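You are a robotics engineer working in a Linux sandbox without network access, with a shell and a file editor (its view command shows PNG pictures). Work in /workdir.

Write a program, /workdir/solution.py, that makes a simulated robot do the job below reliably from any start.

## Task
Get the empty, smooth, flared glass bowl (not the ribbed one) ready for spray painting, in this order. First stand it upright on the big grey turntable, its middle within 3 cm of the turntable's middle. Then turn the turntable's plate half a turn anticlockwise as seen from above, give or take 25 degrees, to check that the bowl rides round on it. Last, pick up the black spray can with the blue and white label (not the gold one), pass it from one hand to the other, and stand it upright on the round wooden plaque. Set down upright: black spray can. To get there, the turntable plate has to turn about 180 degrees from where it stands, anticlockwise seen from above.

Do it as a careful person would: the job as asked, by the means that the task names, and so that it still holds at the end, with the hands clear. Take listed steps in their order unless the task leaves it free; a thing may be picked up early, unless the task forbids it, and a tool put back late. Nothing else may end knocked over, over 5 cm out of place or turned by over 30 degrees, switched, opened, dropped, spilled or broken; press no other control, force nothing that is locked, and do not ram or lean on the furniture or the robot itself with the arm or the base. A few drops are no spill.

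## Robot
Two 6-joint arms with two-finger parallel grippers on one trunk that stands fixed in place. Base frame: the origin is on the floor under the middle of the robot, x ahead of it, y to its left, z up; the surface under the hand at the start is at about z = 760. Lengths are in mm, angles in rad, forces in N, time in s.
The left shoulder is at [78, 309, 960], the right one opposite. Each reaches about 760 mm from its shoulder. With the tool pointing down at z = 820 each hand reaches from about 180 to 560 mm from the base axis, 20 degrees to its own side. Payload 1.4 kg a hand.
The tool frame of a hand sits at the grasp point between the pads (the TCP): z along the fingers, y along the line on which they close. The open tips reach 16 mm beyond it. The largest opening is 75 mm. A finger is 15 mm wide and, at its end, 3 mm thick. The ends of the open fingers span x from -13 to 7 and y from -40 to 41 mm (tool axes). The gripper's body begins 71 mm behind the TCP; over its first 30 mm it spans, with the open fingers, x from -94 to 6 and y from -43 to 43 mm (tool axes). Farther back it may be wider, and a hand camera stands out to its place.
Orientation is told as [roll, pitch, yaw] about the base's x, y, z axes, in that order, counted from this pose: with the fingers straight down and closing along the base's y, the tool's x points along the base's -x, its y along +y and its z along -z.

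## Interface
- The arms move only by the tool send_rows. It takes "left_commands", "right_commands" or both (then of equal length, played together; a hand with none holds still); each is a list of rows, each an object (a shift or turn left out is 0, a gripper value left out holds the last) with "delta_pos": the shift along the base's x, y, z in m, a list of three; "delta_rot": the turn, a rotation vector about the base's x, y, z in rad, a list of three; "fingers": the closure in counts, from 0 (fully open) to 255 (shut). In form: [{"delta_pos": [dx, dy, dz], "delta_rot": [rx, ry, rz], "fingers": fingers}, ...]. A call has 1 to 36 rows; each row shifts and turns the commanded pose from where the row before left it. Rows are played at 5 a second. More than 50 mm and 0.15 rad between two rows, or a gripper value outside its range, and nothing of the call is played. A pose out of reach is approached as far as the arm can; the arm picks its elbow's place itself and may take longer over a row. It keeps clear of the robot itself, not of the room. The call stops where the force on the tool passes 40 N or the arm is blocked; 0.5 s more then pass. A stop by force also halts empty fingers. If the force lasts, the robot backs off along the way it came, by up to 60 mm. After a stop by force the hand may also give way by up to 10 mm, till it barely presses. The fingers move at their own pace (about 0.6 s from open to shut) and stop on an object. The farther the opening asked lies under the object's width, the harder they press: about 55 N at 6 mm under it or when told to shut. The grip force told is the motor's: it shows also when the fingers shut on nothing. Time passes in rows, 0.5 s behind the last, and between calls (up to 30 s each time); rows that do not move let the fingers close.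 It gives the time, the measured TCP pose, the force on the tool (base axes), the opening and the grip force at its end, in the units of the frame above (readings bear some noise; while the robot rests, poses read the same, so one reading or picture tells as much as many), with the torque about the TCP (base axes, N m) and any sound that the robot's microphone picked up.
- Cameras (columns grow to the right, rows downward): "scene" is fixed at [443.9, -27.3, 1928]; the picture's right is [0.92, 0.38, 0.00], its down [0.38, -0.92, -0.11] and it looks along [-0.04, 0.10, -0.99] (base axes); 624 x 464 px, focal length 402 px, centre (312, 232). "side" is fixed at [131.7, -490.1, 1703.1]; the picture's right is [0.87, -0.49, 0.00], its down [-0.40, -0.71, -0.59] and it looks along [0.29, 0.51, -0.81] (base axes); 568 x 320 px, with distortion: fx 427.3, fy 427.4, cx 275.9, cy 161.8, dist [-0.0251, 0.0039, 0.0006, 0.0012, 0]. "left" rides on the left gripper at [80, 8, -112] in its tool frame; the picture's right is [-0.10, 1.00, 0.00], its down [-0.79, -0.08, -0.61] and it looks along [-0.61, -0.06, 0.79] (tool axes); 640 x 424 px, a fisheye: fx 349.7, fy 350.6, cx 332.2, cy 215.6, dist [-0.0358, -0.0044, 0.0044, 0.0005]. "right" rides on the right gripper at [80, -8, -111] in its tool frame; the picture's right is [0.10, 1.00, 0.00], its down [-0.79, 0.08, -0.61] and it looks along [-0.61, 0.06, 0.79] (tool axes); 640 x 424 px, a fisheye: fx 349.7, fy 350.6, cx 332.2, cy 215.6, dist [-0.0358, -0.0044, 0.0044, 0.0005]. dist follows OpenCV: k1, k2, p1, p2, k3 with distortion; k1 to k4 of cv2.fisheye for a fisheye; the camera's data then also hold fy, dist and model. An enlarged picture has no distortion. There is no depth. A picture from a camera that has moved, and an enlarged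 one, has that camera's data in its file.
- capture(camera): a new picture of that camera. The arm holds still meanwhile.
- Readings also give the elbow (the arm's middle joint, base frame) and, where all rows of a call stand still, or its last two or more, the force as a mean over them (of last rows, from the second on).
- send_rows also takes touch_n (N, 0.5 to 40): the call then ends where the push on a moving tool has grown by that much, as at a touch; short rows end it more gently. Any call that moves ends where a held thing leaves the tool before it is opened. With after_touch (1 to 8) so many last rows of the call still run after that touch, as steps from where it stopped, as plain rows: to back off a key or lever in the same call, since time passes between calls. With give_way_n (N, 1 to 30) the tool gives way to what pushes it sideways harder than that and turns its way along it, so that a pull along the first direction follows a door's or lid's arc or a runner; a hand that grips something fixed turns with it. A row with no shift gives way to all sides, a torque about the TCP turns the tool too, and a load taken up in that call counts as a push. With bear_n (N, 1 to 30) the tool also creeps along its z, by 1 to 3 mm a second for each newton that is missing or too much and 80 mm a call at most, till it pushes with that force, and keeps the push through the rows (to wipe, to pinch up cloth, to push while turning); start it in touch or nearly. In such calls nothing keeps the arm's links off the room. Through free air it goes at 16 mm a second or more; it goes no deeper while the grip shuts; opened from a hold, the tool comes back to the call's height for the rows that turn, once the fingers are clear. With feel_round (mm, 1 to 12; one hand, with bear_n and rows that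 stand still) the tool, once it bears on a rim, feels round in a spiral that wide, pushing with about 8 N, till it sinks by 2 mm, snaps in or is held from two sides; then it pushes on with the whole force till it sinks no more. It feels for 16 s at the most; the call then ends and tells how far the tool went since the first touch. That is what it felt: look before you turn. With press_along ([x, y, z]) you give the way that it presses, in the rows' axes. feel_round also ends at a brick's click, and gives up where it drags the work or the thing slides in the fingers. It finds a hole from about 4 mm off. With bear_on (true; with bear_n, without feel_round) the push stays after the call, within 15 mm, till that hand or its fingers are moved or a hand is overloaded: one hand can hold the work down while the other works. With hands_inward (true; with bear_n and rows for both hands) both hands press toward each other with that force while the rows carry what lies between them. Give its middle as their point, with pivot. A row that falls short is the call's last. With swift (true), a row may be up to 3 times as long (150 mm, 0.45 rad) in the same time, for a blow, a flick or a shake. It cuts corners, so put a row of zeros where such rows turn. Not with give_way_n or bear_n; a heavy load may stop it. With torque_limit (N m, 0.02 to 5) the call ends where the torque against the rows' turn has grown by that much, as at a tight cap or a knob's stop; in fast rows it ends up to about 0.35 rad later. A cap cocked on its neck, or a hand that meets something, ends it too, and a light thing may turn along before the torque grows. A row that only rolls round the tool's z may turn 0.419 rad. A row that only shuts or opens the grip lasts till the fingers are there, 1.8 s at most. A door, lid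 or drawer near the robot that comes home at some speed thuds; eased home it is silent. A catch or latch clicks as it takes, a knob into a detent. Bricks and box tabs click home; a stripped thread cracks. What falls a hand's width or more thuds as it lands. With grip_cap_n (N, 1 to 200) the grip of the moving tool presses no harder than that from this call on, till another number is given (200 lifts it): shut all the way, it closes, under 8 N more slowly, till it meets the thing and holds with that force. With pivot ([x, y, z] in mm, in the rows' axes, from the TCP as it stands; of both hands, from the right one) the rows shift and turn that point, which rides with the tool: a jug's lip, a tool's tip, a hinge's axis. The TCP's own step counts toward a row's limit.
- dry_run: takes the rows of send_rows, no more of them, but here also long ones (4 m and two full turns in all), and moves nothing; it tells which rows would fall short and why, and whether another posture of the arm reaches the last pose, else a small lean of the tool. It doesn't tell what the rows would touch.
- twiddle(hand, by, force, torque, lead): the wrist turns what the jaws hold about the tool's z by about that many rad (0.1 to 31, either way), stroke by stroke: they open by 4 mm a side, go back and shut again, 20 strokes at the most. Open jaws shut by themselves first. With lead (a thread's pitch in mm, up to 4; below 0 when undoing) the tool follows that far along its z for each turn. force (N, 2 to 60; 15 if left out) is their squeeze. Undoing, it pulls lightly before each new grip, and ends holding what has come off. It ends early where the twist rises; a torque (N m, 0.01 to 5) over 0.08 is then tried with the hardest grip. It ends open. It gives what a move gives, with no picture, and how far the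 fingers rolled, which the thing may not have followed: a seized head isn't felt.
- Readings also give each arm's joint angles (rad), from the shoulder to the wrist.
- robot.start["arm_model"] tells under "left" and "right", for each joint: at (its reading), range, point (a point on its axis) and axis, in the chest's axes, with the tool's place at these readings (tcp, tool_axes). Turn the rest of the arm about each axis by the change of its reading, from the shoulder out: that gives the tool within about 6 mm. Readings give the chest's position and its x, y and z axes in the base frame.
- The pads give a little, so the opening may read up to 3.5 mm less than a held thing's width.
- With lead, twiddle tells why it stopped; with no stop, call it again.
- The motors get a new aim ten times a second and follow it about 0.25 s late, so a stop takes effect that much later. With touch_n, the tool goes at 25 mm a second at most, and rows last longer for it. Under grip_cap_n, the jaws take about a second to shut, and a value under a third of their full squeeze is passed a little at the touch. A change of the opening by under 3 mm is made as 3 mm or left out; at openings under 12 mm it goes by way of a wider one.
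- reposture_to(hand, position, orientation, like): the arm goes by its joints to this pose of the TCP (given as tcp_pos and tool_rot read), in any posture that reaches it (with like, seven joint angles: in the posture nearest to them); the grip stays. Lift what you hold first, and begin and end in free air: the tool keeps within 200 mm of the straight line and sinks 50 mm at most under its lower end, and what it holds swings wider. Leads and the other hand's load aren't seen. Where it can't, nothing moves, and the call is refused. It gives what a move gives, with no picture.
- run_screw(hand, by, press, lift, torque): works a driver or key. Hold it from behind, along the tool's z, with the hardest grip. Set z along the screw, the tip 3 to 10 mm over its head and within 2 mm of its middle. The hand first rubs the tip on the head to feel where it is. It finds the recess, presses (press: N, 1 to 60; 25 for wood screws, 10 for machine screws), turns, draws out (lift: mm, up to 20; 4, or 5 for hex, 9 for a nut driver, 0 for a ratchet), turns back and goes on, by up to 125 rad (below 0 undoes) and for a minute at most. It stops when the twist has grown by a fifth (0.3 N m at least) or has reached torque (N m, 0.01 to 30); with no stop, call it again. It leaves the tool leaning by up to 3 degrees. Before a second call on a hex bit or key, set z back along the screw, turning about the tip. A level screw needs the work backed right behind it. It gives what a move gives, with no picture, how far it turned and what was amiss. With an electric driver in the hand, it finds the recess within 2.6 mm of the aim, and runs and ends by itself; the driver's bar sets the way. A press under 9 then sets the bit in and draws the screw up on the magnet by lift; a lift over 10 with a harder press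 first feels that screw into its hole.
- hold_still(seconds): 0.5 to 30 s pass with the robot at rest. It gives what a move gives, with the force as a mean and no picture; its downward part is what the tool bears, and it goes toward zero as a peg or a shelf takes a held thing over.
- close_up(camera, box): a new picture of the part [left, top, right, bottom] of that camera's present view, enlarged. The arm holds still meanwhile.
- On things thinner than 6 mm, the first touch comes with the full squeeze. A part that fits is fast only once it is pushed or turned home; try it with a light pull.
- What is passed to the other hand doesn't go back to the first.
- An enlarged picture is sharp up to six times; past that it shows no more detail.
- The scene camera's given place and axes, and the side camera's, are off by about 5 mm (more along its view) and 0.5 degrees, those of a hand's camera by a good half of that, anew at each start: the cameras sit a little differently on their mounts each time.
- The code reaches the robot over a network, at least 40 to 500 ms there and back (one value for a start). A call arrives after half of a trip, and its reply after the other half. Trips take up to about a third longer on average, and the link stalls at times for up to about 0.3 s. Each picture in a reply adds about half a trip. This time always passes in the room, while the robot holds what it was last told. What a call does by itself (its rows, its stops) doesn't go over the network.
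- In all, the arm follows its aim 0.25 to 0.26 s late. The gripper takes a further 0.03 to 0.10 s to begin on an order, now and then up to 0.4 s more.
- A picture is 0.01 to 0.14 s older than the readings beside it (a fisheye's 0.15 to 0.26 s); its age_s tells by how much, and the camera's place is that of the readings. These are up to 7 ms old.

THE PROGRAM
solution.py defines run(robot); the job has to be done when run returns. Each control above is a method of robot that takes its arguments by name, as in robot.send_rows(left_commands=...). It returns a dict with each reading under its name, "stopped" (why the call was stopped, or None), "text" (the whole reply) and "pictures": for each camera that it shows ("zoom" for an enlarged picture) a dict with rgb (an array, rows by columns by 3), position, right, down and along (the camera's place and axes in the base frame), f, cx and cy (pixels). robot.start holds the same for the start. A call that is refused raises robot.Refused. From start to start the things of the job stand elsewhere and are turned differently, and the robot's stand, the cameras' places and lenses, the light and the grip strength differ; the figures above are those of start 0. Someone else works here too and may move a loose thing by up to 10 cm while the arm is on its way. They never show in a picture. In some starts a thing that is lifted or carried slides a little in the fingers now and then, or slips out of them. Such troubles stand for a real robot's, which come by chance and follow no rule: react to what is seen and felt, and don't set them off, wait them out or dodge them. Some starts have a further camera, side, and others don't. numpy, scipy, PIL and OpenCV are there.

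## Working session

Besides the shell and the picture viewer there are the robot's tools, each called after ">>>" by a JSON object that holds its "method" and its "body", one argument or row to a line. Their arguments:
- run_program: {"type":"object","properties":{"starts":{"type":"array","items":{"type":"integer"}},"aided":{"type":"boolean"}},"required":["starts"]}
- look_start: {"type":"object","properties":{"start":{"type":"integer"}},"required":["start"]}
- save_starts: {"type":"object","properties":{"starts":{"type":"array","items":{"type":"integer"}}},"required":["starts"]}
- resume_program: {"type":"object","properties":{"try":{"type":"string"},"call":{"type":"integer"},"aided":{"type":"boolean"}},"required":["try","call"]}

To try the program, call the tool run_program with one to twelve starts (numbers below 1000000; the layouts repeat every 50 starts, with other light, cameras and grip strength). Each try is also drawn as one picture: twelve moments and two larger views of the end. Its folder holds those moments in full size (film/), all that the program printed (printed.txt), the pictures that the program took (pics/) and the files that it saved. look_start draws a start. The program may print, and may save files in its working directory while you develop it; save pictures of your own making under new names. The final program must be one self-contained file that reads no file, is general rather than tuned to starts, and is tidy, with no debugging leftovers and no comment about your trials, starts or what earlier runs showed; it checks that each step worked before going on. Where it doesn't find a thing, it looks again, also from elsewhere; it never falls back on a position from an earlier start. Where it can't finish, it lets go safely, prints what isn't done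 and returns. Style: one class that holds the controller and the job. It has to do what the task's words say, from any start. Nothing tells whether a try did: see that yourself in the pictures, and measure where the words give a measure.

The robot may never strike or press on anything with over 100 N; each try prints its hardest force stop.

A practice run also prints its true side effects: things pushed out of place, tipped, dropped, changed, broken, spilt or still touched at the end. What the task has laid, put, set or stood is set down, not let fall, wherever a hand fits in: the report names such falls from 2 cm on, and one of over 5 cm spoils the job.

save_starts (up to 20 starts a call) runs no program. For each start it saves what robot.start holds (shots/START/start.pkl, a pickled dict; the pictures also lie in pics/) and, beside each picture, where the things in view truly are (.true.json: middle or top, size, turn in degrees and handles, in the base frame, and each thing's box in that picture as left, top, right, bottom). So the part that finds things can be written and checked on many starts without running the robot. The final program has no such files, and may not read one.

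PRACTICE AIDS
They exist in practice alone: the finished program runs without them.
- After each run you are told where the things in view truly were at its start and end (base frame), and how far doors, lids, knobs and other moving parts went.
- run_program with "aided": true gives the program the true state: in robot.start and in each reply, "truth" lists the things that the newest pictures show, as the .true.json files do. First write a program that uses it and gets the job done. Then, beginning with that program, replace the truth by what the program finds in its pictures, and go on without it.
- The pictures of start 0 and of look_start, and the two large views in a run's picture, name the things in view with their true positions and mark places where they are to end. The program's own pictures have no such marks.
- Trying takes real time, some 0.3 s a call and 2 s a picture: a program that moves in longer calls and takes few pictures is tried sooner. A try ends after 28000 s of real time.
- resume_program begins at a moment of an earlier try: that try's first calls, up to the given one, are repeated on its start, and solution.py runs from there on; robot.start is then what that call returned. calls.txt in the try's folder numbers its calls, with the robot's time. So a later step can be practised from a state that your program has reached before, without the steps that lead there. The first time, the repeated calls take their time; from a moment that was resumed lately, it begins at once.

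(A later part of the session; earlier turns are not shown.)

```bash
cd /workdir; cat dev/src/30_vision.py dev/src/40_scene.py
```

```text
    # ------------------------------------------------------------------ pictures

    @staticmethod
    def picture(raw, camera=None):
        """A picture with its camera's pose (x to the right, y down, z along the view)."""
        if camera is None:
            camera = np.eye(4)
            camera[:3] = np.array([raw["right"], raw["down"], raw["along"], raw["position"]]).T
            camera[:3, :3] = Rotation.from_matrix(camera[:3, :3]).as_matrix()
        return {**raw, "camera": camera, "eye": camera[:3, 3]}

    @staticmethod
    def project(pic, points):
        x, y, z = np.moveaxis((points - pic["eye"]) @ pic["camera"][:3, :3], -1, 0)
        if pic.get("model") == "fisheye":
            r = np.hypot(x, y) + 1e-9
            angle = np.minimum(np.arctan2(r, z), 1.45)
            k = angle * np.polyval(np.r_[pic["dist"][::-1], 1], angle * angle) / r
        else:
            k = 1 / np.maximum(z, 1.0)
        return vec(pic["cx"] + pic["f"] * k * x, pic["cy"] + pic.get("fy", pic["f"]) * k * y)

    @staticmethod
    def sample(image, pixels, outside=0.0):
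        """An image's values at pixel places."""
        flat = (pixels - 0.5).astype(np.float32).reshape(-1, 2)
        padded = np.resize(flat, (len(flat) // 1024 + 1, 1024, 2))
        values = cv2.remap(image, padded, None, cv2.INTER_LINEAR, borderValue=(outside,) * 4)
        return values.reshape((-1,) + image.shape[2:])[:len(flat)].reshape(pixels.shape[:-1] + image.shape[2:])

    @staticmethod
    def edges(rgb, hidden=None):
        """Thin edges, weak and strong alike, as unit vectors of twice their direction."""
        r, g, b = np.moveaxis(cv2.GaussianBlur(rgb.astype(np.float32), (0, 0), 1.0), -1, 0)
        channels = np.dstack([22 * np.sqrt((r + g + b) / 3 + 8), 1.2 * (r - b), 1.2 * g - 0.6 * (r + b)])
        gx, gy = (cv2.Sobel(channels, cv2.CV_32F, i, 1 - i) / 8 for i in (1, 0))
        c, s = (gx * gx - gy * gy).sum(-1), 2 * (gx * gy).sum(-1)
        energy, angle = np.hypot(c, s) + 1e-6, np.arctan2(s, c) / 2
        v, u = np.indices(energy.shape, dtype=np.float32)
        ahead, behind = (cv2.remap(energy, u + k * np.cos(angle), v + k * np.sin(angle), cv2.INTER_LINEAR,
                                   borderMode=cv2.BORDER_REPLICATE) for k in (1, -1))
        weight = ((energy >= ahead) & (energy > behind)) / (energy + max(1.0, 6 * np.percentile(energy, 40)))
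        if hidden is not None:
            weight[hidden] = 0
        return np.dstack([weight * c, weight * s]).astype(np.float32)

    # An outline has a row for each point: its place, its tangent and a sideways offset in the view.

    @staticmethod
    def ring(radius, height, count, offset=0.0):
        turns = np.arange(count) * 2 * pi / count
        c, s = np.cos(turns), np.sin(turns)
        return vec(radius * c, radius * s, height, -s, c, 0, offset)

    @staticmethod
    def polyline(corners, spacing):
        parts = []
        for a, b in zip(np.array(corners, float), np.array(corners[1:], float)):
            count = int(norm(b - a) / spacing) + 1
            shares = (np.arange(count)[:, None] + 0.5) / count
            parts.append(np.c_[a + shares * (b - a), np.tile(np.r_[unit(b - a), 0], (count, 1))])
        return np.vstack(parts)

    def outline(self, name, T, eye):
        """The edges that a thing at the pose T shows to an eye."""
        eye = carry(inv(T), [eye])[0]

        def facing(ring, least=0.0):
            return ring[(unit(ring[:, :3] * [1, 1, 0]) * unit(eye - ring[:, :3])).sum(-1) > least]

        if name == "plate":
            parts = [self.ring(PLATE_R - 0.5, 0, 110), facing(self.ring(PLATE_R + 1, -9, 110), 0.15)]
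        elif name == "plaque":
            parts = [self.ring(PLAQUE_R - 8, 12, 50), facing(self.ring(PLAQUE_R, 3, 60), -0.45)]
        elif name in ("bowl", "ribbed"):
            size = (BOWL_R, BOWL_H) if name == "bowl" else (RIBBED_R, RIBBED_H)
            parts = [self.ring(*size, 100, offset) for offset in (-1.5, 1.5)]
        else:
            parts = [facing(self.ring(CAN_R, height, 50), 0.08) for height in (2, CAN_LABEL)]
            view = eye - CAN_SHOULDER * UP
            sine = min(CAN_R / norm(view), 0.99)
            ball = self.ring(CAN_R * np.sqrt(1 - sine ** 2), CAN_R * sine, 50)
            ball = self.moved(ball, tool(CAN_SHOULDER * UP, np.arctan2(view[1], view[0]), np.arccos(-unit(view)[2]), 0))
            parts.append(ball[(ball[:, 2] > CAN_SHOULDER) & (ball[:, 2] < CAN_SHOULDER + 26)])
            if norm(eye[:2]) > CAN_R + 2:
                for turn in np.arctan2(eye[1], eye[0]) + np.array([-1, 1]) * np.arccos(CAN_R / norm(eye[:2])):
                    side = CAN_R * vec(np.cos(turn), np.sin(turn), 0)
                    parts.append(self.polyline([side + 5 * UP, side + CAN_SHOULDER * UP], 5))
            top = self.polyline(vec(np.take(HEAD_X, [0, 1, 1, 0, 0]), HEAD_Y * np.r_[-1, -1, 1, 1, -1], CAN_H - 1), 3)
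            near = (np.cross(top[:, 3:6], UP) * (eye - top[:, :3])).sum(-1) > 0
            past = norm(np.cross(unit(top[:, :3] - eye), view), axis=-1) > CAN_R
            parts.append(top[(near | (eye[2] > CAN_H)) & (past | (eye[2] > CAN_SHOULDER))])
        return self.moved(np.vstack(parts), T)

    @staticmethod
    def moved(outline, T):
        return np.c_[carry(T, outline[:, :3]), outline[:, 3:6] @ T[:3, :3].T, outline[:, 6]]

    def drawn(self, pic, outline, pivot, twists):
        """Pixels, normals and pixels per mm of an outline that is moved about a pivot by each twist."""
        T = pose(pivot + twists[:, :3], twists[:, 3:])
        points = carry(T, outline[:, :3] - pivot)
        pixels = self.project(pic, points)
        tangent = self.project(pic, carry(T, outline[:, :3] + outline[:, 3:6] - pivot)) - pixels
        normal = unit(tangent)[..., ::-1] * [1, -1]
        pixels += normal * (outline[:, 6] * pic["f"] / norm(points - pic["eye"], axis=-1))[..., None]
        return pixels, normal, norm(tangent, axis=-1)

    def agreement(self, field, pixels, normal):
        """How well the edges at these pixels run across the normals, and how strong they are."""
        c, s = np.moveaxis(self.sample(field, pixels), -1, 0)
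        nx, ny = np.moveaxis(normal, -1, 0)
        return c * (nx * nx - ny * ny) + 2 * s * nx * ny, np.hypot(c, s)

    def align(self, pic, outline, pivot, spread, seeds=1500):
        """Lays an outline on a picture's edges by a twist about a pivot, of this prior covariance.

        Returns the twist, its information matrix, and for each point whether it found an edge
        (nan where it is out of sight)."""
        root = np.linalg.cholesky(spread)
        spacing = np.median(norm(np.diff(outline[:, :3], axis=0), axis=1))
        open_view = (~pic["hidden"]).astype(np.float32)
        pixels, _, scale = self.drawn(pic, outline, pivot, np.zeros((1, 6)))
        weight = np.minimum(scale[0] * spacing / 12, 1) * (self.sample(open_view, pixels[0]) > 0.9)
        every = max(1, len(outline) // 130)
        z = self.rng.normal(size=(seeds, 6))
        pixels, normal, _ = self.drawn(pic, outline[::every], pivot, z @ root.T)
        broad = self.agreement(10 * cv2.GaussianBlur(pic["edges"], (0, 0), 4), pixels, normal)[0]
        z = np.vstack([z[np.argsort(0.25 * (z * z).sum(1) - every * broad @ weight[::every])[:6]], np.zeros(6)])
        fine = 1.75 * cv2.GaussianBlur(pic["edges"], (0, 0), 0.7)
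        for reach in (6, 5, 4, 4, 3, 3, 2.5, 2, 2, 1.5, 1.5, 1.2, 1.2):
            offsets, step = np.linspace(-2.5 * reach, 2.5 * reach, int(5 * reach) + 3, retstep=True)
            pixels, normal, _ = self.drawn(pic, outline, pivot, z @ root.T)
            across, strength = self.agreement(fine, pixels[:, :, None] + offsets[:, None] * normal[:, :, None],
                                              normal[:, :, None])
            response = 4 * np.maximum(across - 0.75 * strength, 0) * np.exp(-0.5 * (offsets / reach) ** 2) * step
            total = response.sum(-1)
            trust = total / (total + 0.3) * weight / reach ** 2
            slopes = np.stack([((self.drawn(pic, outline, pivot, z @ root.T + 0.01 * column)[0] - pixels)
                                * normal).sum(-1) / 0.01 for column in root.T], -1)
            information = np.einsum("mni,mn,mnj->mij", slopes, trust, slopes)
            pull = np.einsum("mni,mn->mi", slopes, trust * (response @ offsets) / (total + 1e-6)) - z
            z = z + np.linalg.solve(information + np.eye(6), pull[..., None])[..., 0]
        found = np.minimum(total / 0.9, 1)
        best = np.argmax(found @ weight - 0.5 * (z * z).sum(1))
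        shown = self.sample(open_view, pixels[best]) > 0.9
        return z[best] @ root.T, inv(root).T @ information[best] @ inv(root), np.where(shown, found[best], np.nan)

    @staticmethod
    def support(found):
        """The share of an outline's visible points that lie on edges; 0 when too few are visible."""
        shown = ~np.isnan(found)
        return float(found[shown].mean()) if shown.sum() >= max(12, 0.15 * len(found)) else 0.0

    # ------------------------------------------------------------------ the hand cameras

    def fit_mount(self, hand, raw):
        """Finds how a hand's camera sits on its mount from the open fingers in its picture."""
        pic = self.picture(raw, inv(self.reading(hand)) @ self.picture(raw)["camera"])
        pic["edges"], pic["hidden"] = self.edges(raw["rgb"]), np.zeros(raw["rgb"].shape[:2], bool)
        finger = np.array([(-33, 37.5, -24), (-15, 37.5, 1), (-2, 37.5, 15), (6, 40, 15), (6, 45, -10), (6, 61, -48)])
        outline = np.vstack([self.polyline(finger * [1, side, 1], 2.5) for side in (1, -1)])
        twist, _, found = self.align(pic, outline, pic["eye"], np.diag([2.0] * 3 + [0.004] * 3) ** 2, 300)
        self.mount[hand] = nudge(pic["camera"], -twist * (self.support(found) > 0.4))

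    def hand_picture(self, hand):
        """A new picture from a hand's camera, with the hand's own gripper masked."""
        self.pause(hand, 1)
        T = self.where(hand)
        pic = self.picture(self.robot.capture(camera=hand)["pictures"][hand], T @ self.mount[hand])
        g = self.gap(hand) / 2
        finger = np.array([(6, g, 16), (-6, g, 16), (6, g + 3, 16), (6, g + 10, -20), (6, g + 26, -50),
                           (6, g + 26, -70), (6, g, -70), (-50, g, -40), (-97, g, -55), (-97, g + 26, -60)])
        palm = list(itertools.product((8, -97), (-48, 0, 48), (-62, -90)))
        own = np.zeros(pic["rgb"].shape[:2], np.uint8)
        for part in (finger, finger * [1, -1, 1], palm):
            cv2.fillConvexPoly(own, cv2.convexHull(self.project(pic, carry(T, part)).astype(np.int32)), 1)
        grey = pic["rgb"].mean(-1)
        dark = (cv2.dilate(own, np.ones((13, 13))) > 0) & (grey < 1.6 * np.median(grey[own > 0]) + 25)
        lens = norm(np.moveaxis(np.indices(grey.shape), 0, -1) - [pic["cy"], pic["cx"]], axis=-1) > 340
        pic["hidden"] = (cv2.dilate((own | dark).astype(np.uint8), np.ones((7, 7))) > 0) | lens
        pic["edges"] = self.edges(pic["rgb"], pic["hidden"])
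        pic["tool"] = T
        return pic

    def sight(self, hand, focus=None, at_most=60):
        """Corrects a hand's pose, by at most so many mm, from what its camera shows and most from the focus.

        Returns whether the focus, or else everything, was found about where it is thought to be."""
        pic = self.hand_picture(hand)
        T, read = pic["tool"], self.reading(hand)
        carried = [load[0] for load in self.held.values() if load]
        names = [name for name in WORK if name in self.things and (name == focus or name not in carried)]
        parts = {name: self.outline(name, self.things[name], pic["eye"]) for name in names}
        spread = self.error(hand, read, True)[1] + np.diag([3.0] * 3 + [0.008] * 3) ** 2
        twist, information, found = self.align(pic, np.vstack(list(parts.values())), T[:3, 3], 1.5 * spread)
        noise = inv(information + np.diag([0.02] * 3 + [5.0] * 3) ** 2)
        better = nudge(T, -twist)
        if focus:
            pic = self.picture(pic, better @ self.mount[hand])
            loose = inv(inv(noise) + inv(spread)) + np.diag([5.0] * 3 + [0.012] * 3) ** 2
            twist, information, found = self.align(pic, self.outline(focus, self.things[focus], pic["eye"]),
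                                                   better[:3, 3], loose, 300)
            noise = inv(information + inv(noise + np.diag([5.0] * 3 + [0.012] * 3) ** 2))
            better = nudge(better, -twist)
        change = between(T, better)
        if (self.support(found) < (0.43 if focus else 0.3) or norm(change[:3]) > at_most
                or change @ np.linalg.solve(spread + noise, change) > 30):
            return False
        noise += np.diag([0.7 if focus else 2.0] * 3 + [0.005] * 3) ** 2
        self.sightings[hand].append((self.joints(hand, read), between(read, better), noise))
        return True

    def sight_load(self, hand):
        """Measures how the held thing sits in the hand."""
        pic = self.hand_picture(hand)
        T, (name, before) = pic["tool"], self.held[hand]
        axes = np.kron(np.eye(2), T[:3, :3])
        seat = before
        for spread in (PLAY, PLAY / 3):
            twist, _, found = self.align(pic, self.outline(name, T @ seat, pic["eye"]), T[:3, 3],
                                         axes @ np.diag(spread) ** 2 @ axes.T)
            seat = inv(T) @ nudge(T, twist) @ seat
        if self.support(found) > 0.3:
            idle_turn = wrap(heading_of(T @ before) - heading_of(T @ seat)) if name == "bowl" else 0
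            self.held[hand] = (name, seat @ spin(idle_turn))

    def look_at(self, hand, places, unlike=None):
        """Takes a hand to a roomy pose from which its camera has a good view of these places."""
        joints = self.rng.uniform([-1.6, -0.5, 0.8, -0.5, -1.0, -1.7], [1.6, 1.1, 2.6, 1.4, 1.0, 1.7], (8000, 6))
        T = self.chain(hand, joints)[0]
        camera = T @ self.mount[hand]
        x, y, z = np.moveaxis(carry(inv(camera), places), -1, 0)
        shown = (z > 120) & (np.abs(x) < 0.7 * z) & (y < -0.08 * z) & (y > -0.5 * z)
        sights = unit(places - camera[:, None, :3, 3])
        worth = shown * np.clip(-sights[..., 2], 0, 0.75) * np.minimum(400 / norm(vec(x, y, z), axis=-1), 1.2)
        for middle, radius in zip(*self.arm_balls(OTHER[hand])):
            ahead = np.maximum(((places - middle) * sights).sum(-1, keepdims=True), 0)
            worth *= np.where(norm(places - ahead * sights - middle, axis=-1) > radius + 15, 1, 0.7)
        worth = worth.sum(-1)
        if unlike is not None:
            worth *= np.minimum(norm(joints - self.joints(hand, unlike), axis=1) / 1.2, 1)
        best = np.argsort(-worth)[:400]
        best = best[(self.room(hand, T[best]) > 50) & (worth[best] > 0)]
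        if not len(best):
            raise Setback(f"the {hand} hand finds no place to look from")
        self.travel(hand, T[best[0]], want=45)

    def calibrate(self, hand):
        """Lets a hand look over the table from two postures, to learn its joints' offsets."""
        marks = np.array([self.things[name][:3, 3] for name in WORK if name in self.things])
        for unlike in (False, True):
            self.look_at(hand, marks, self.where(hand) if unlike else None)
            self.sight(hand)
    # ------------------------------------------------------------------ the scene camera

    def scene_picture(self, raw=None, without_can=False):
        """A picture of the scene camera, whole or enlarged, with the robot and perhaps the can masked."""
        pic = self.picture(raw or self.robot.capture(camera="scene")["pictures"]["scene"])
        robot = np.zeros(pic["rgb"].shape[:2], np.uint8)
        corners = self.slab + SLAB_HALF * np.array(list(itertools.product((-1, 1), repeat=3)))
        cv2.fillConvexPoly(robot, cv2.convexHull(self.project(pic, corners).astype(np.int32)), 1)
        balls = [(vec(0, 0, np.arange(880, 1500, 30)), np.full(21, 35))]
        balls += [self.balls(hand, self.where(hand), self.gap(hand)) for hand in SIDE]
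        if without_can and "can" in self.things:
            holders = [hand for hand, load in self.held.items() if load and load[0] == "can"]
            can = self.load_pose(holders[0]) if holders else self.things["can"]
            balls.append((carry(can, vec(0, 0, np.arange(0, 201, 20))), np.full(11, CAN_R - 5)))
        for middles, radii in balls:
            sizes = (radii + 10) * pic["f"] / np.maximum((middles - pic["eye"]) @ pic["along"], 100)
            for (u, v), size in zip(self.project(pic, middles), sizes):
                cv2.circle(robot, (int(u), int(v)), int(size), 1, -1)
        pic["hidden"] = robot > 0
        pic["edges"] = self.edges(pic["rgb"], pic["hidden"])
        return pic

    def close_up(self, middle, radius, without_can=False):
        """An enlarged scene picture of a ball of space, or None where that is out of view."""
        whole = self.picture(self.robot.start["pictures"]["scene"])
        centre, size = self.project(whole, middle), whole["rgb"].shape[1::-1]
        half = max(radius * whole["f"] / ((middle - whole["eye"]) @ whole["along"]), 36)
        low, high = np.maximum(centre - half, 0), np.minimum(centre + half, size)
        if (high - low).min() < 20:
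            return None
        box = [int(value) for value in (*low, *high)]
        return self.scene_picture(self.robot.close_up(camera="scene", box=box)["pictures"]["zoom"], without_can)

    def ring_places(self, pic, name):
        """The likeliest places of a round thing in a whole scene picture, the best first."""
        radius, height, foot = {"plate": (PLATE_R, PLATE_TOP, PLATE_TOP), "plaque": (PLAQUE_R - 1, TABLE + 4, TABLE),
                                "bowl": (BOWL_R, TABLE + BOWL_H, TABLE),
                                "ribbed": (RIBBED_R, TABLE + RIBBED_H, TABLE)}[name]
        grid = vec(*np.meshgrid(np.arange(-20, 1100, 2.0), np.arange(-850, 850, 2.0)), height)
        pixels = self.project(pic, grid)
        rgb = self.sample(pic["rgb"], pixels)
        shown = self.sample((~pic["hidden"]).astype(np.float32), pixels) > 0.9
        field = self.edges(rgb, cv2.dilate((~shown).astype(np.uint8), np.ones((5, 5))) > 0)
        dx, dy = np.meshgrid(*[np.arange(-140, 141, 2.0)] * 2)
        r, turn = np.hypot(dx, dy), np.arctan2(dy, dx)

        def mean(image, kernel):
            return cv2.filter2D(image.astype(np.float32), -1, kernel.astype(np.float32), borderType=cv2.BORDER_CONSTANT)

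        band = np.exp(-0.5 * ((r - radius) / 3) ** 2) / (pi * radius)
        score = mean(field[..., 0], band * np.cos(2 * turn)) + mean(field[..., 1], band * np.sin(2 * turn))
        score /= np.maximum(mean(shown, band / band.sum()), 0.6)
        inner = (r < 0.8 * radius) / (r < 0.8 * radius).sum()
        seen = np.maximum(mean(shown, inner), 0.2)
        colour = rgb.astype(np.float32)
        tint = (colour[..., 0] - colour[..., 2]) / (colour.mean(-1) + 10)
        tint -= np.median(tint[shown & (grid[..., 0] > 450)])
        dark = colour.mean(-1) < 0.5 * np.median(colour.mean(-1)[shown & (grid[..., 0] > 450)])
        if name == "plaque":
            score *= np.clip(mean(tint * shown, inner) / seen / 0.1, 0, 1)
        elif name == "ribbed":
            score *= np.clip(0.5 + 5 * mean(dark * shown, inner) / seen, 0, 1)
        else:
            score *= np.clip(1 - 4 * mean((dark | (tint > 0.15)) * shown, inner) / seen, 0, 1)
        return [(value, pose([*grid[i, j, :2], foot])) for value, i, j in self.peaks(score, 21)]

    @staticmethod
    def peaks(score, width, count=3):
        places = np.argwhere((score == maximum_filter(score, width)) & (score > 0))
        return sorted(((float(score[tuple(place)]), *place) for place in places), reverse=True)[:count]

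    def can_looks(self, pic, T):
        """How much a picture looks like the black can at each of the poses T: a black top on a light label."""
        if "black" not in pic:
            colour = cv2.GaussianBlur(pic["rgb"].astype(np.float32), (0, 0), 0.8)
            grey = colour.mean(-1) / np.percentile(colour.mean(-1)[~pic["hidden"]], 70)
            warm = (colour[..., 0] - colour[..., 2]) / (colour.mean(-1) + 20)
            warm -= np.median(warm[(grey > 0.9) & ~pic["hidden"]])
            black = np.clip((0.68 - grey) / 0.15, 0, 1) * np.clip((0.3 - np.abs(warm)) / 0.1, 0, 1)
            pic["black"] = np.where(pic["hidden"], 0.4, black).astype(np.float32)
        view = unit(pic["eye"] - T[..., :3, 3] - CAN_SHOULDER * T[..., :3, 2])
        slant = (view * T[..., :3, 2]).sum(-1, keepdims=True)
        side = unit(np.cross(T[..., :3, 2], view))
        upward, front = np.cross(view, side), np.cross(side, T[..., :3, 2])
        turns = np.linspace(-1, 1, 7)[:, None]

        def blackness(height, radius, first, second, span):
            points = (T[..., :3, 3] + height * T[..., :3, 2])[..., None, :] + radius * (
                np.cos(span * turns) * first[..., None, :] + np.sin(span * turns) * side[..., None, :])
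            return self.sample(pic["black"], self.project(pic, points + second[..., None, :]), 0.4).mean(-1)

        top = (blackness(CAN_SHOULDER + 4, 26, upward, 0 * view, 1.5) + blackness(CAN_H - 8, 11, upward, 0 * view, 2.7)
               + blackness(CAN_SHOULDER + 8, 28, front, 0 * view, 1.2)) / 3
        around = (blackness(CAN_SHOULDER, 44, side, 0 * view, 0) + blackness(CAN_SHOULDER, 44, -side, 0 * view, 0)
                  + blackness(CAN_H, 42, upward, 0 * view, 1.5) + blackness(110, CAN_R, front, 0 * view, 1.0)
                  + blackness(30, CAN_R + 4 * np.abs(slant[..., None, :]), front, 0 * view, 1.0)) / 5
        return top - around

    def can_places(self, pic):
        """The likeliest places of the upright can in a whole scene picture, the best first."""
        grid = pose(vec(*np.meshgrid(np.arange(180, 950, 6.0), np.arange(-650, 650, 6.0)), TABLE))
        return [(value, grid[i, j]) for value, i, j in self.peaks(self.can_looks(pic, grid), 13)]
```

```bash
cd /workdir; cat dev/src/45_survey.py dev/src/50_plan.py
```

```text
    def ground(self, place, name):
        """The height at which a thing stands at a place."""
        for under, radius, top in (("plate", PLATE_R, PLATE_TOP), ("plaque", PLAQUE_R - 6, PLAQUE_TOP)):
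            if name in ("bowl", "can") and under in self.things and norm(place[:2] - self.things[under][:2, 3]) < radius:
                return top
        return PLATE_TOP if name == "plate" else TABLE

    def lettering(self, pic, T):
        """How much more the trigger's end of the can's head glitters with white print than the other end."""
        grey = pic["rgb"].mean(-1).astype(np.float32)
        ends = [self.sample(grey, self.project(pic, carry(T, vec(x + np.arange(-7, 8)[:, None], np.arange(-11, 12),
                                                                 CAN_H).reshape(-1, 3)))) for x in (-18, 6)]
        first, second = (np.percentile(end, 90) - np.percentile(end, 30) for end in ends)
        return (first - second) / (first + second + 10)

    def fit(self, pic, name, T):
        """Fits a thing that stands near the pose T to a scene picture. Returns its support and pose."""
        def step(T, shift, turn, seeds):
            spread = np.diag([shift, shift, 0.01, 1e-4, 1e-4, turn]) ** 2
            twist, _, found = self.align(pic, self.outline(name, T, pic["eye"]), T[:3, 3], spread, seeds)
            return self.support(found), nudge(T, twist)

        if name != "can":
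            return step(step(T, 8, 1e-4, 400)[1], 1.5, 1e-4, 30)
        fits = [step(T @ spin(turn), 6, 0.2, 500) for turn in np.arange(12) * pi / 6]
        support, T = max(fits, key=lambda fit: fit[0] + 0.15 * self.lettering(pic, fit[1]))
        support, T = step(T, 1.5, 0.05, 50)
        return support * np.clip(self.can_looks(pic, T) / 0.6, 0, 1), T

    def inspect(self, name, T):
        """Looks closely for a thing near the pose T. Returns its support and pose."""
        height, radius = {"plate": (0, 140), "plaque": (6, 80), "bowl": (75, 115), "can": (135, 85)}[name]
        pic = self.close_up(T[:3, 3] + height * UP, radius, name != "can")
        if pic is None:
            return 0.0, T
        support, T = self.fit(pic, name, T)
        rise = self.ground(T[:3, 3], name) - T[2, 3]
        return self.fit(pic, name, raised(T, rise)) if abs(rise) > 1 else (support, T)

    def locate(self, pic, name):
        """Finds a thing from a whole scene picture on. Returns its pose, or None."""
        if name in self.things and "tool" not in pic:
            x, y, _ = place = self.things[name][:3, 3]
            support, T = self.inspect(name, upright((x, y, self.ground(place, name)), self.things[name]))
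            if support > 0.5:
                return T
        best, found = 0.4, None
        for score, T in self.can_places(pic) if name == "can" else self.ring_places(pic, name):
            if best < min(score, 1) - 0.15 or found is None:
                support, T = self.fit(pic, name, T) if "tool" in pic else self.inspect(name, T)
                if support * min(score, 1) > best:
                    best, found = support * min(score, 1), T
        return found

    def locate_slab(self, pic):
        """Finds the front edge of the robot's stand as the scene camera sees it."""
        x, y, z = SLAB_MIDDLE + SLAB_HALF
        z -= 2 * SLAB_HALF[2] * (pic["eye"][0] > x)
        edge = self.polyline([(x, -y, z), (x, y, z)], 8)
        grey = pic["rgb"].mean(-1).astype(np.float32)
        shifts = np.arange(-30, 31.0)
        profile = self.sample(grey, self.project(pic, edge[:, None, :3] + shifts[:, None] * [1, 0, 0]), np.nan)
        steps = np.nan_to_num(profile[:, 4:] - profile[:, :-4]).mean(0)
        if steps.max() > 10:
            self.slab = SLAB_MIDDLE + [shifts[2:-2][steps.argmax()], 0, 0]

    def tick_angle(self, pic):
        """The direction of the plate's red tick from its middle, or None where it doesn't show."""
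        colour = pic["rgb"].astype(np.float32)
        red = (colour[..., 0] - colour[..., 1:].max(-1)) / (colour[..., 0] + 30)
        turns, radii = np.arange(-pi, pi, 0.005), np.arange(99, 112, 2.0)[:, None]
        ring = self.things["plate"][:3, 3] + vec(radii * np.cos(turns), radii * np.sin(turns), 0)
        redness = self.sample(red, self.project(pic, ring)).mean(0)
        redness -= (np.roll(redness, 12) + np.roll(redness, -12)) / 2
        return turns[redness.argmax()] if redness.max() > 0.06 else None

    # ------------------------------------------------------------------ choosing grasps

    @staticmethod
    def worry(room):
        """The cost of having only so much room."""
        return np.where(room > 2, 10 * np.exp(-np.maximum(room, 0) / 10), np.inf)

    def access(self, hand, name, T, lift=True, ignore=()):
        """The cost of coming to grasp poses T with open fingers, or leaving them, and of lifting from there."""
        ignore = (name, *ignore)
        room = self.room(hand, T, OPENING[name], ignore=ignore)
        good = room > 0
        for step in (backed(T[good], STANDOFF[name]), raised(T[good], CARRY_HEIGHT[name] + 5))[:1 + lift]:
            room[good] = np.minimum(room[good], self.room(hand, step, OPENING[name], ignore=ignore))
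        return self.worry(room)

    def strain(self, hand, A, B):
        """The cost of the wrist's change from tool poses A to B, and of passing the joints' ends on the way."""
        midway = nudge(A, np.multiply.outer([0.3, 0.5, 0.7], between(A, B)))
        beyond = np.clip(-self.leeway(hand, midway).min(0) / 8, 0, 12)
        return ((self.joints(hand, A) - self.joints(hand, B))[..., 3:] ** 2).sum(-1) / 8 + beyond

    @staticmethod
    def bowl_grasps():
        """Pinches of the bowl's wall under its rim (the camera to either side, by turns about its axis)."""
        return spin(TURNS) @ tool((-79, 0, 81), 0, BOWL_LEAN, np.array([[-pi / 2], [pi / 2]])) @ pose((8, 0, 0))

    def can_grasps(self):
        """Grasps of the can (kinds by turns about its axis), their costs, and which kinds are by the head.

        The head is taken by its flat sides and the body from any side that stays clear of the trigger."""
        head = [(pitch, flip) for pitch in radians(np.arange(-80, 81, 10)) for flip in (0, pi)
                if pitch * np.cos(flip) > -1.05]
        body = [(height, radians(dip), flip) for height in (105, 125, 145)
                for dip, flip in ((0, 0), (10, 0), (0, pi), (20, pi))]
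        kinds = [tool((0, 0, 219), 0, pitch, flip) @ pose((3, 0, 0)) for pitch, flip in head]
        kinds += [tool((7, 0, height), 0, pi / 2 - dip, flip) for height, dip, flip in body]
        costs = [pitch ** 2 / 2 for pitch, _ in head] + [abs(height - 130) / 30 + 2.5 * (flip == 0) for height, _, flip in body]
        grasps, by_head = spin(TURNS) @ np.array(kinds)[:, None], np.arange(len(kinds)) < len(head)
        top = np.vstack([TRIGGER, vec([-22, -6, 10], 0, 218, 20)])
        balls = self.gripper_balls(2 * CAN_R)
        room = (norm(carry(grasps, balls[:, :3])[..., None, :] - top[:, :3], axis=-1) - top[:, 3] - balls[:, 3:]).min((2, 3))
        fitting = np.where(by_head[:, None], np.where(TURNS == 0, 0, np.inf), self.worry(room - 4))
        return grasps, np.array(costs)[:, None] + fitting, by_head

    def free_spots(self, name, spacing):
        """Poses on the bare table where a thing could stand, between places that are known to bear things."""
        radius = BOWL_R if name == "bowl" else CAN_R + 20
        places = vec(*np.meshgrid(np.arange(210, 720, spacing), np.arange(-500, 501, spacing)), TABLE).reshape(-1, 3)
        places = np.vstack([places, vec(*self.things[name][:2, 3], TABLE)])
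        places = places[Delaunay(self.footing).find_simplex(places[:, :2]) >= 0]
        room = self.clearance(places[:, None] + vec(0, 0, [5, 90, 180]), radius, ("table", name))
        colour = self.overview["rgb"].astype(np.float32)
        grey, warm = colour.mean(-1), (colour[..., 0] - colour[..., 2]) / (colour.mean(-1) + 20)
        usual = [np.median(self.sample(image, self.project(self.overview, places))) for image in (grey, warm)]
        odd = ((grey < 0.45 * usual[0]) | (np.abs(warm - usual[1]) > 0.15)).astype(np.float32)
        patch = np.vstack([self.ring(r, 0, 16)[:, :3] for r in (15, 30, 45)])
        share = self.sample(odd, self.project(self.overview, places[:, None] + patch), 1.0).mean(-1)
        own = norm(places[:, :2] - self.things[name][:2, 3], axis=1) < 30
        return pose(places[(room > 10) & ((share < 0.07) | own)])

    def reaches(self, hand, name, T, **room):
        """Whether an empty hand has a way to where it begins to close in on the grasp pose T."""
        return self.free_route(hand, backed(T, STANDOFF[name]), gap=OPENING[name], **room) is not None

    def carry_way(self, hand, load, start, spot):
        """A level way for a load from the tool pose start to above a spot."""
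        goal = raised(spot, CARRY_HEIGHT[load[0]]) @ inv(load[1])
        return self.level_route(hand, load, start, goal, gap=30, ignore=(load[0], "table"))

    def landing(self, hand, load, start, place):
        """The spot, turned as suits best, on which a load can be stood at a place from the tool pose start, or None."""
        spots = place @ spin(TURNS)
        costs = (self.access(hand, load[0], spots @ inv(load[1]), ignore=("plate", "plaque"))
                 + self.strain(hand, start, spots @ inv(load[1]))
                 + 0.4 * np.abs(wrap(heading_of(spots) - heading_of(start @ load[1]))))
        for i in np.argsort(costs)[:3]:
            if costs[i] < np.inf and self.carry_way(hand, load, start, spots[i]) is not None:
                return spots[i]
        return None

    def plan_move(self, name, spots, spot_costs=0.0, hands=tuple(SIDE)):
        """The best way to stand a thing on one of the spots with one hand: (cost, hand, grasp, pose at the end)."""
        grasps, costs = (self.bowl_grasps(), 0.0) if name == "bowl" else self.can_grasps()[:2]
        here, options = self.things[name], []
        for hand in hands:
            take = self.access(hand, name, here @ grasps) + costs
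            leave = self.access(hand, name, spots[:, None, None] @ grasps, ignore=("plate", "plaque"))
            twist = np.abs(wrap(TURNS - heading_of(here) - TURNS[:, None]))
            total = take[:, :, None] + leave[:, :, None] + 0.4 * twist + np.reshape(spot_costs, (-1, 1, 1, 1))
            s, k, i, j = np.nonzero(total < np.inf)
            total[s, k, i, j] += self.strain(hand, here @ grasps[k, i], spots[s] @ grasps[k, j])
            for index in np.argsort(total, axis=None)[:12]:
                s, k, i, j = np.unravel_index(index, total.shape)
                options.append((total[s, k, i, j], hand, grasps[k, i], spots[s] @ spin(TURNS[j] - TURNS[i])))
        for cost, hand, grasp, end in sorted(options, key=lambda option: option[0]):
            start = raised(here, CARRY_HEIGHT[name]) @ grasp
            if (cost < np.inf and self.carry_way(hand, (name, inv(grasp)), start, end) is not None
                    and self.reaches(hand, name, here @ grasp)):
                return cost, hand, grasp, end
        return np.inf, None, None, None

    def can_spot(self):
        """The pose nearest to the plaque's middle where the can has room to stand."""
        shifts = vec(*np.meshgrid(*[np.arange(-36, 37, 2.0)] * 2), 0).reshape(-1, 3)
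        places = self.things["plaque"][:3, 3] + shifts + (PLAQUE_TOP - TABLE) * UP
        room = self.clearance(places[:, None] + vec(0, 0, [33, 60, 90, 150]), CAN_R, ("table", "plaque", "can"))
        return pose(places[np.argmin(norm(shifts, axis=1) + 4 * np.maximum(6 - room, 0))])

    def plan_pass(self):
        """The best way to pass the can: (giver, its grasp, the can's pose at the meeting, the taker's grasp)."""
        every, costs, by_head = self.can_grasps()
        kind, turn = np.nonzero(costs < np.inf)
        grasps, here, goal = every[kind, turn], self.things["can"], self.can_spot()
        spots = raised(np.vstack([self.free_spots("can", 45), goal[None]]), CARRY_HEIGHT["can"])
        meetings = (spots[:, None] @ spin(TURNS)).reshape(-1, 4, 4)
        detour = (cdist(meetings[:, :2, 3], [here[:2, 3], goal[:2, 3]]).sum(1) / 400
                  + 0.3 * np.abs(wrap(heading_of(meetings) - heading_of(here))))
        meet = {hand: self.access(hand, "can", spots[:, None, None] @ every, False, ("arm",))
                [:, kind, (np.arange(len(TURNS))[:, None] + turn) % len(TURNS)].reshape(len(meetings), -1)
                + costs[kind, turn] for hand in SIDE}
        options = []
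        for giver, taker in OTHER.items():
            give = meet[giver] + self.access(giver, "can", here @ grasps) + 1.5 * ~by_head[kind] + detour[:, None]
            get, ends = meet[taker].copy(), self.access(taker, "can", goal @ every, ignore=("plaque",))
            m, a = np.nonzero(give < np.inf)
            give[m, a] += self.strain(giver, here @ grasps[a], meetings[m] @ grasps[a])
            for k in range(len(every)):
                m, b = np.nonzero((get < np.inf) & (kind == k))
                good = np.argsort(ends[k])[:8]
                onward = self.strain(taker, (meetings[m] @ grasps[b])[:, None], goal @ every[k, good]) + ends[k, good]
                get[m, b] += onward.min(1)
            odds = give + get.min(1, keepdims=True) - self.rng.gumbel(size=give.shape)
            m, a = np.unravel_index(np.argsort(odds, axis=None)[:800].repeat(3), give.shape)
            odds = np.where(by_head[kind[a], None] & by_head[kind], np.inf, get[m])
            b = (odds - self.rng.gumbel(size=odds.shape)).argmin(1)
            room = self.between_hands(giver, meetings[m] @ grasps[a], meetings[m] @ grasps[b])
            total = give[m, a] + get[m, b] + self.worry(room - 4) + 50 * (giver == self.receiver)
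            options += [(total[i], giver, grasps[a[i]], meetings[m[i]], grasps[b[i]]) for i in np.argsort(total)[:8]]
        for cost, giver, grasp, meeting, taking in sorted(options, key=lambda option: option[0]):
            start, spot = raised(here, CARRY_HEIGHT["can"]) @ grasp, raised(meeting, -CARRY_HEIGHT["can"])
            load, taker = ("can", inv(grasp)), OTHER[giver]
            holding = self.balls(giver, meeting @ grasp, OPEN_GAP, load)
            if (cost < np.inf and self.carry_way(giver, load, start, spot) is not None
                    and self.landing(taker, ("can", inv(taking)), meeting @ taking, goal) is not None
                    and self.reaches(giver, "can", here @ grasp)
                    and self.reaches(taker, "can", meeting @ taking, other=holding, ignore=("can",))):
                return giver, grasp, meeting, taking
        raise Setback("there is no way to pass the can")

    def between_hands(self, giver, giving, taking):
        """The room between the arms at pairs of grasps, while one comes to the can and the other then leaves it."""
        depths = np.array([0, STANDOFF["can"]])
        first, sizes = self.balls(giver, backed(giving[:, None], depths))
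        second, radii = self.balls(OTHER[giver], backed(taking[:, None], depths))
        reach = np.tile(sizes, 2)[:, None] + np.tile(radii, 2)
        return np.array([(cdist(np.vstack(a), np.vstack(b)) - reach).min() for a, b in zip(first, second)])

    def plan_stroke(self, angle):
        """The best stroke of shut fingertips on the plate's rim toward a turn by this angle: (hand, tool poses)."""
        step = radians(5)
        turns = np.sign(angle) * step * np.arange(72)
        count = min(int(abs(angle) / step) + 1, 19)
        ways = np.array([tool((-104, 0, 0), slant, tilt, roll) @ pose((0, 0, -16))
                         for slant in (-0.6, -0.3, 0, 0.3, 0.6) for tilt in radians([20, 30, 40, 50])
                         for roll in (-pi / 2, pi / 2, pi)])
        T = self.things["plate"] @ spin(turns)[None] @ ways[:, None]
        options = []
        for hand in SIDE:
            room = np.minimum(self.room(hand, T, 0, ignore=("plate",)), self.room(hand, raised(T, 35), 0))
            worst = cost = self.worry(room - 5) + 0.3 * np.abs(np.arccos(-T[..., 2, 2]) - 0.6)
            for length in range(1, count + 1):
                worst = np.maximum(worst, np.roll(cost, -length, axis=1))
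                way, first = np.unravel_index(worst.argmin(), worst.shape)
                options.append((worst.min() + 4 * count / length, hand, ways[way], turns[first], length * step))
        for cost, hand, way, first, length in sorted(options, key=lambda option: option[0]):
            turns = first + np.sign(angle) * np.linspace(0, min(length, abs(angle)), int(length / 0.05) + 3)
            stroke = self.things["plate"] @ spin(turns) @ way
            if cost < np.inf and self.free_route(hand, raised(stroke[0], 35), gap=0) is not None:
                return hand, stroke
        raise Setback("neither hand can reach the plate's rim")
```

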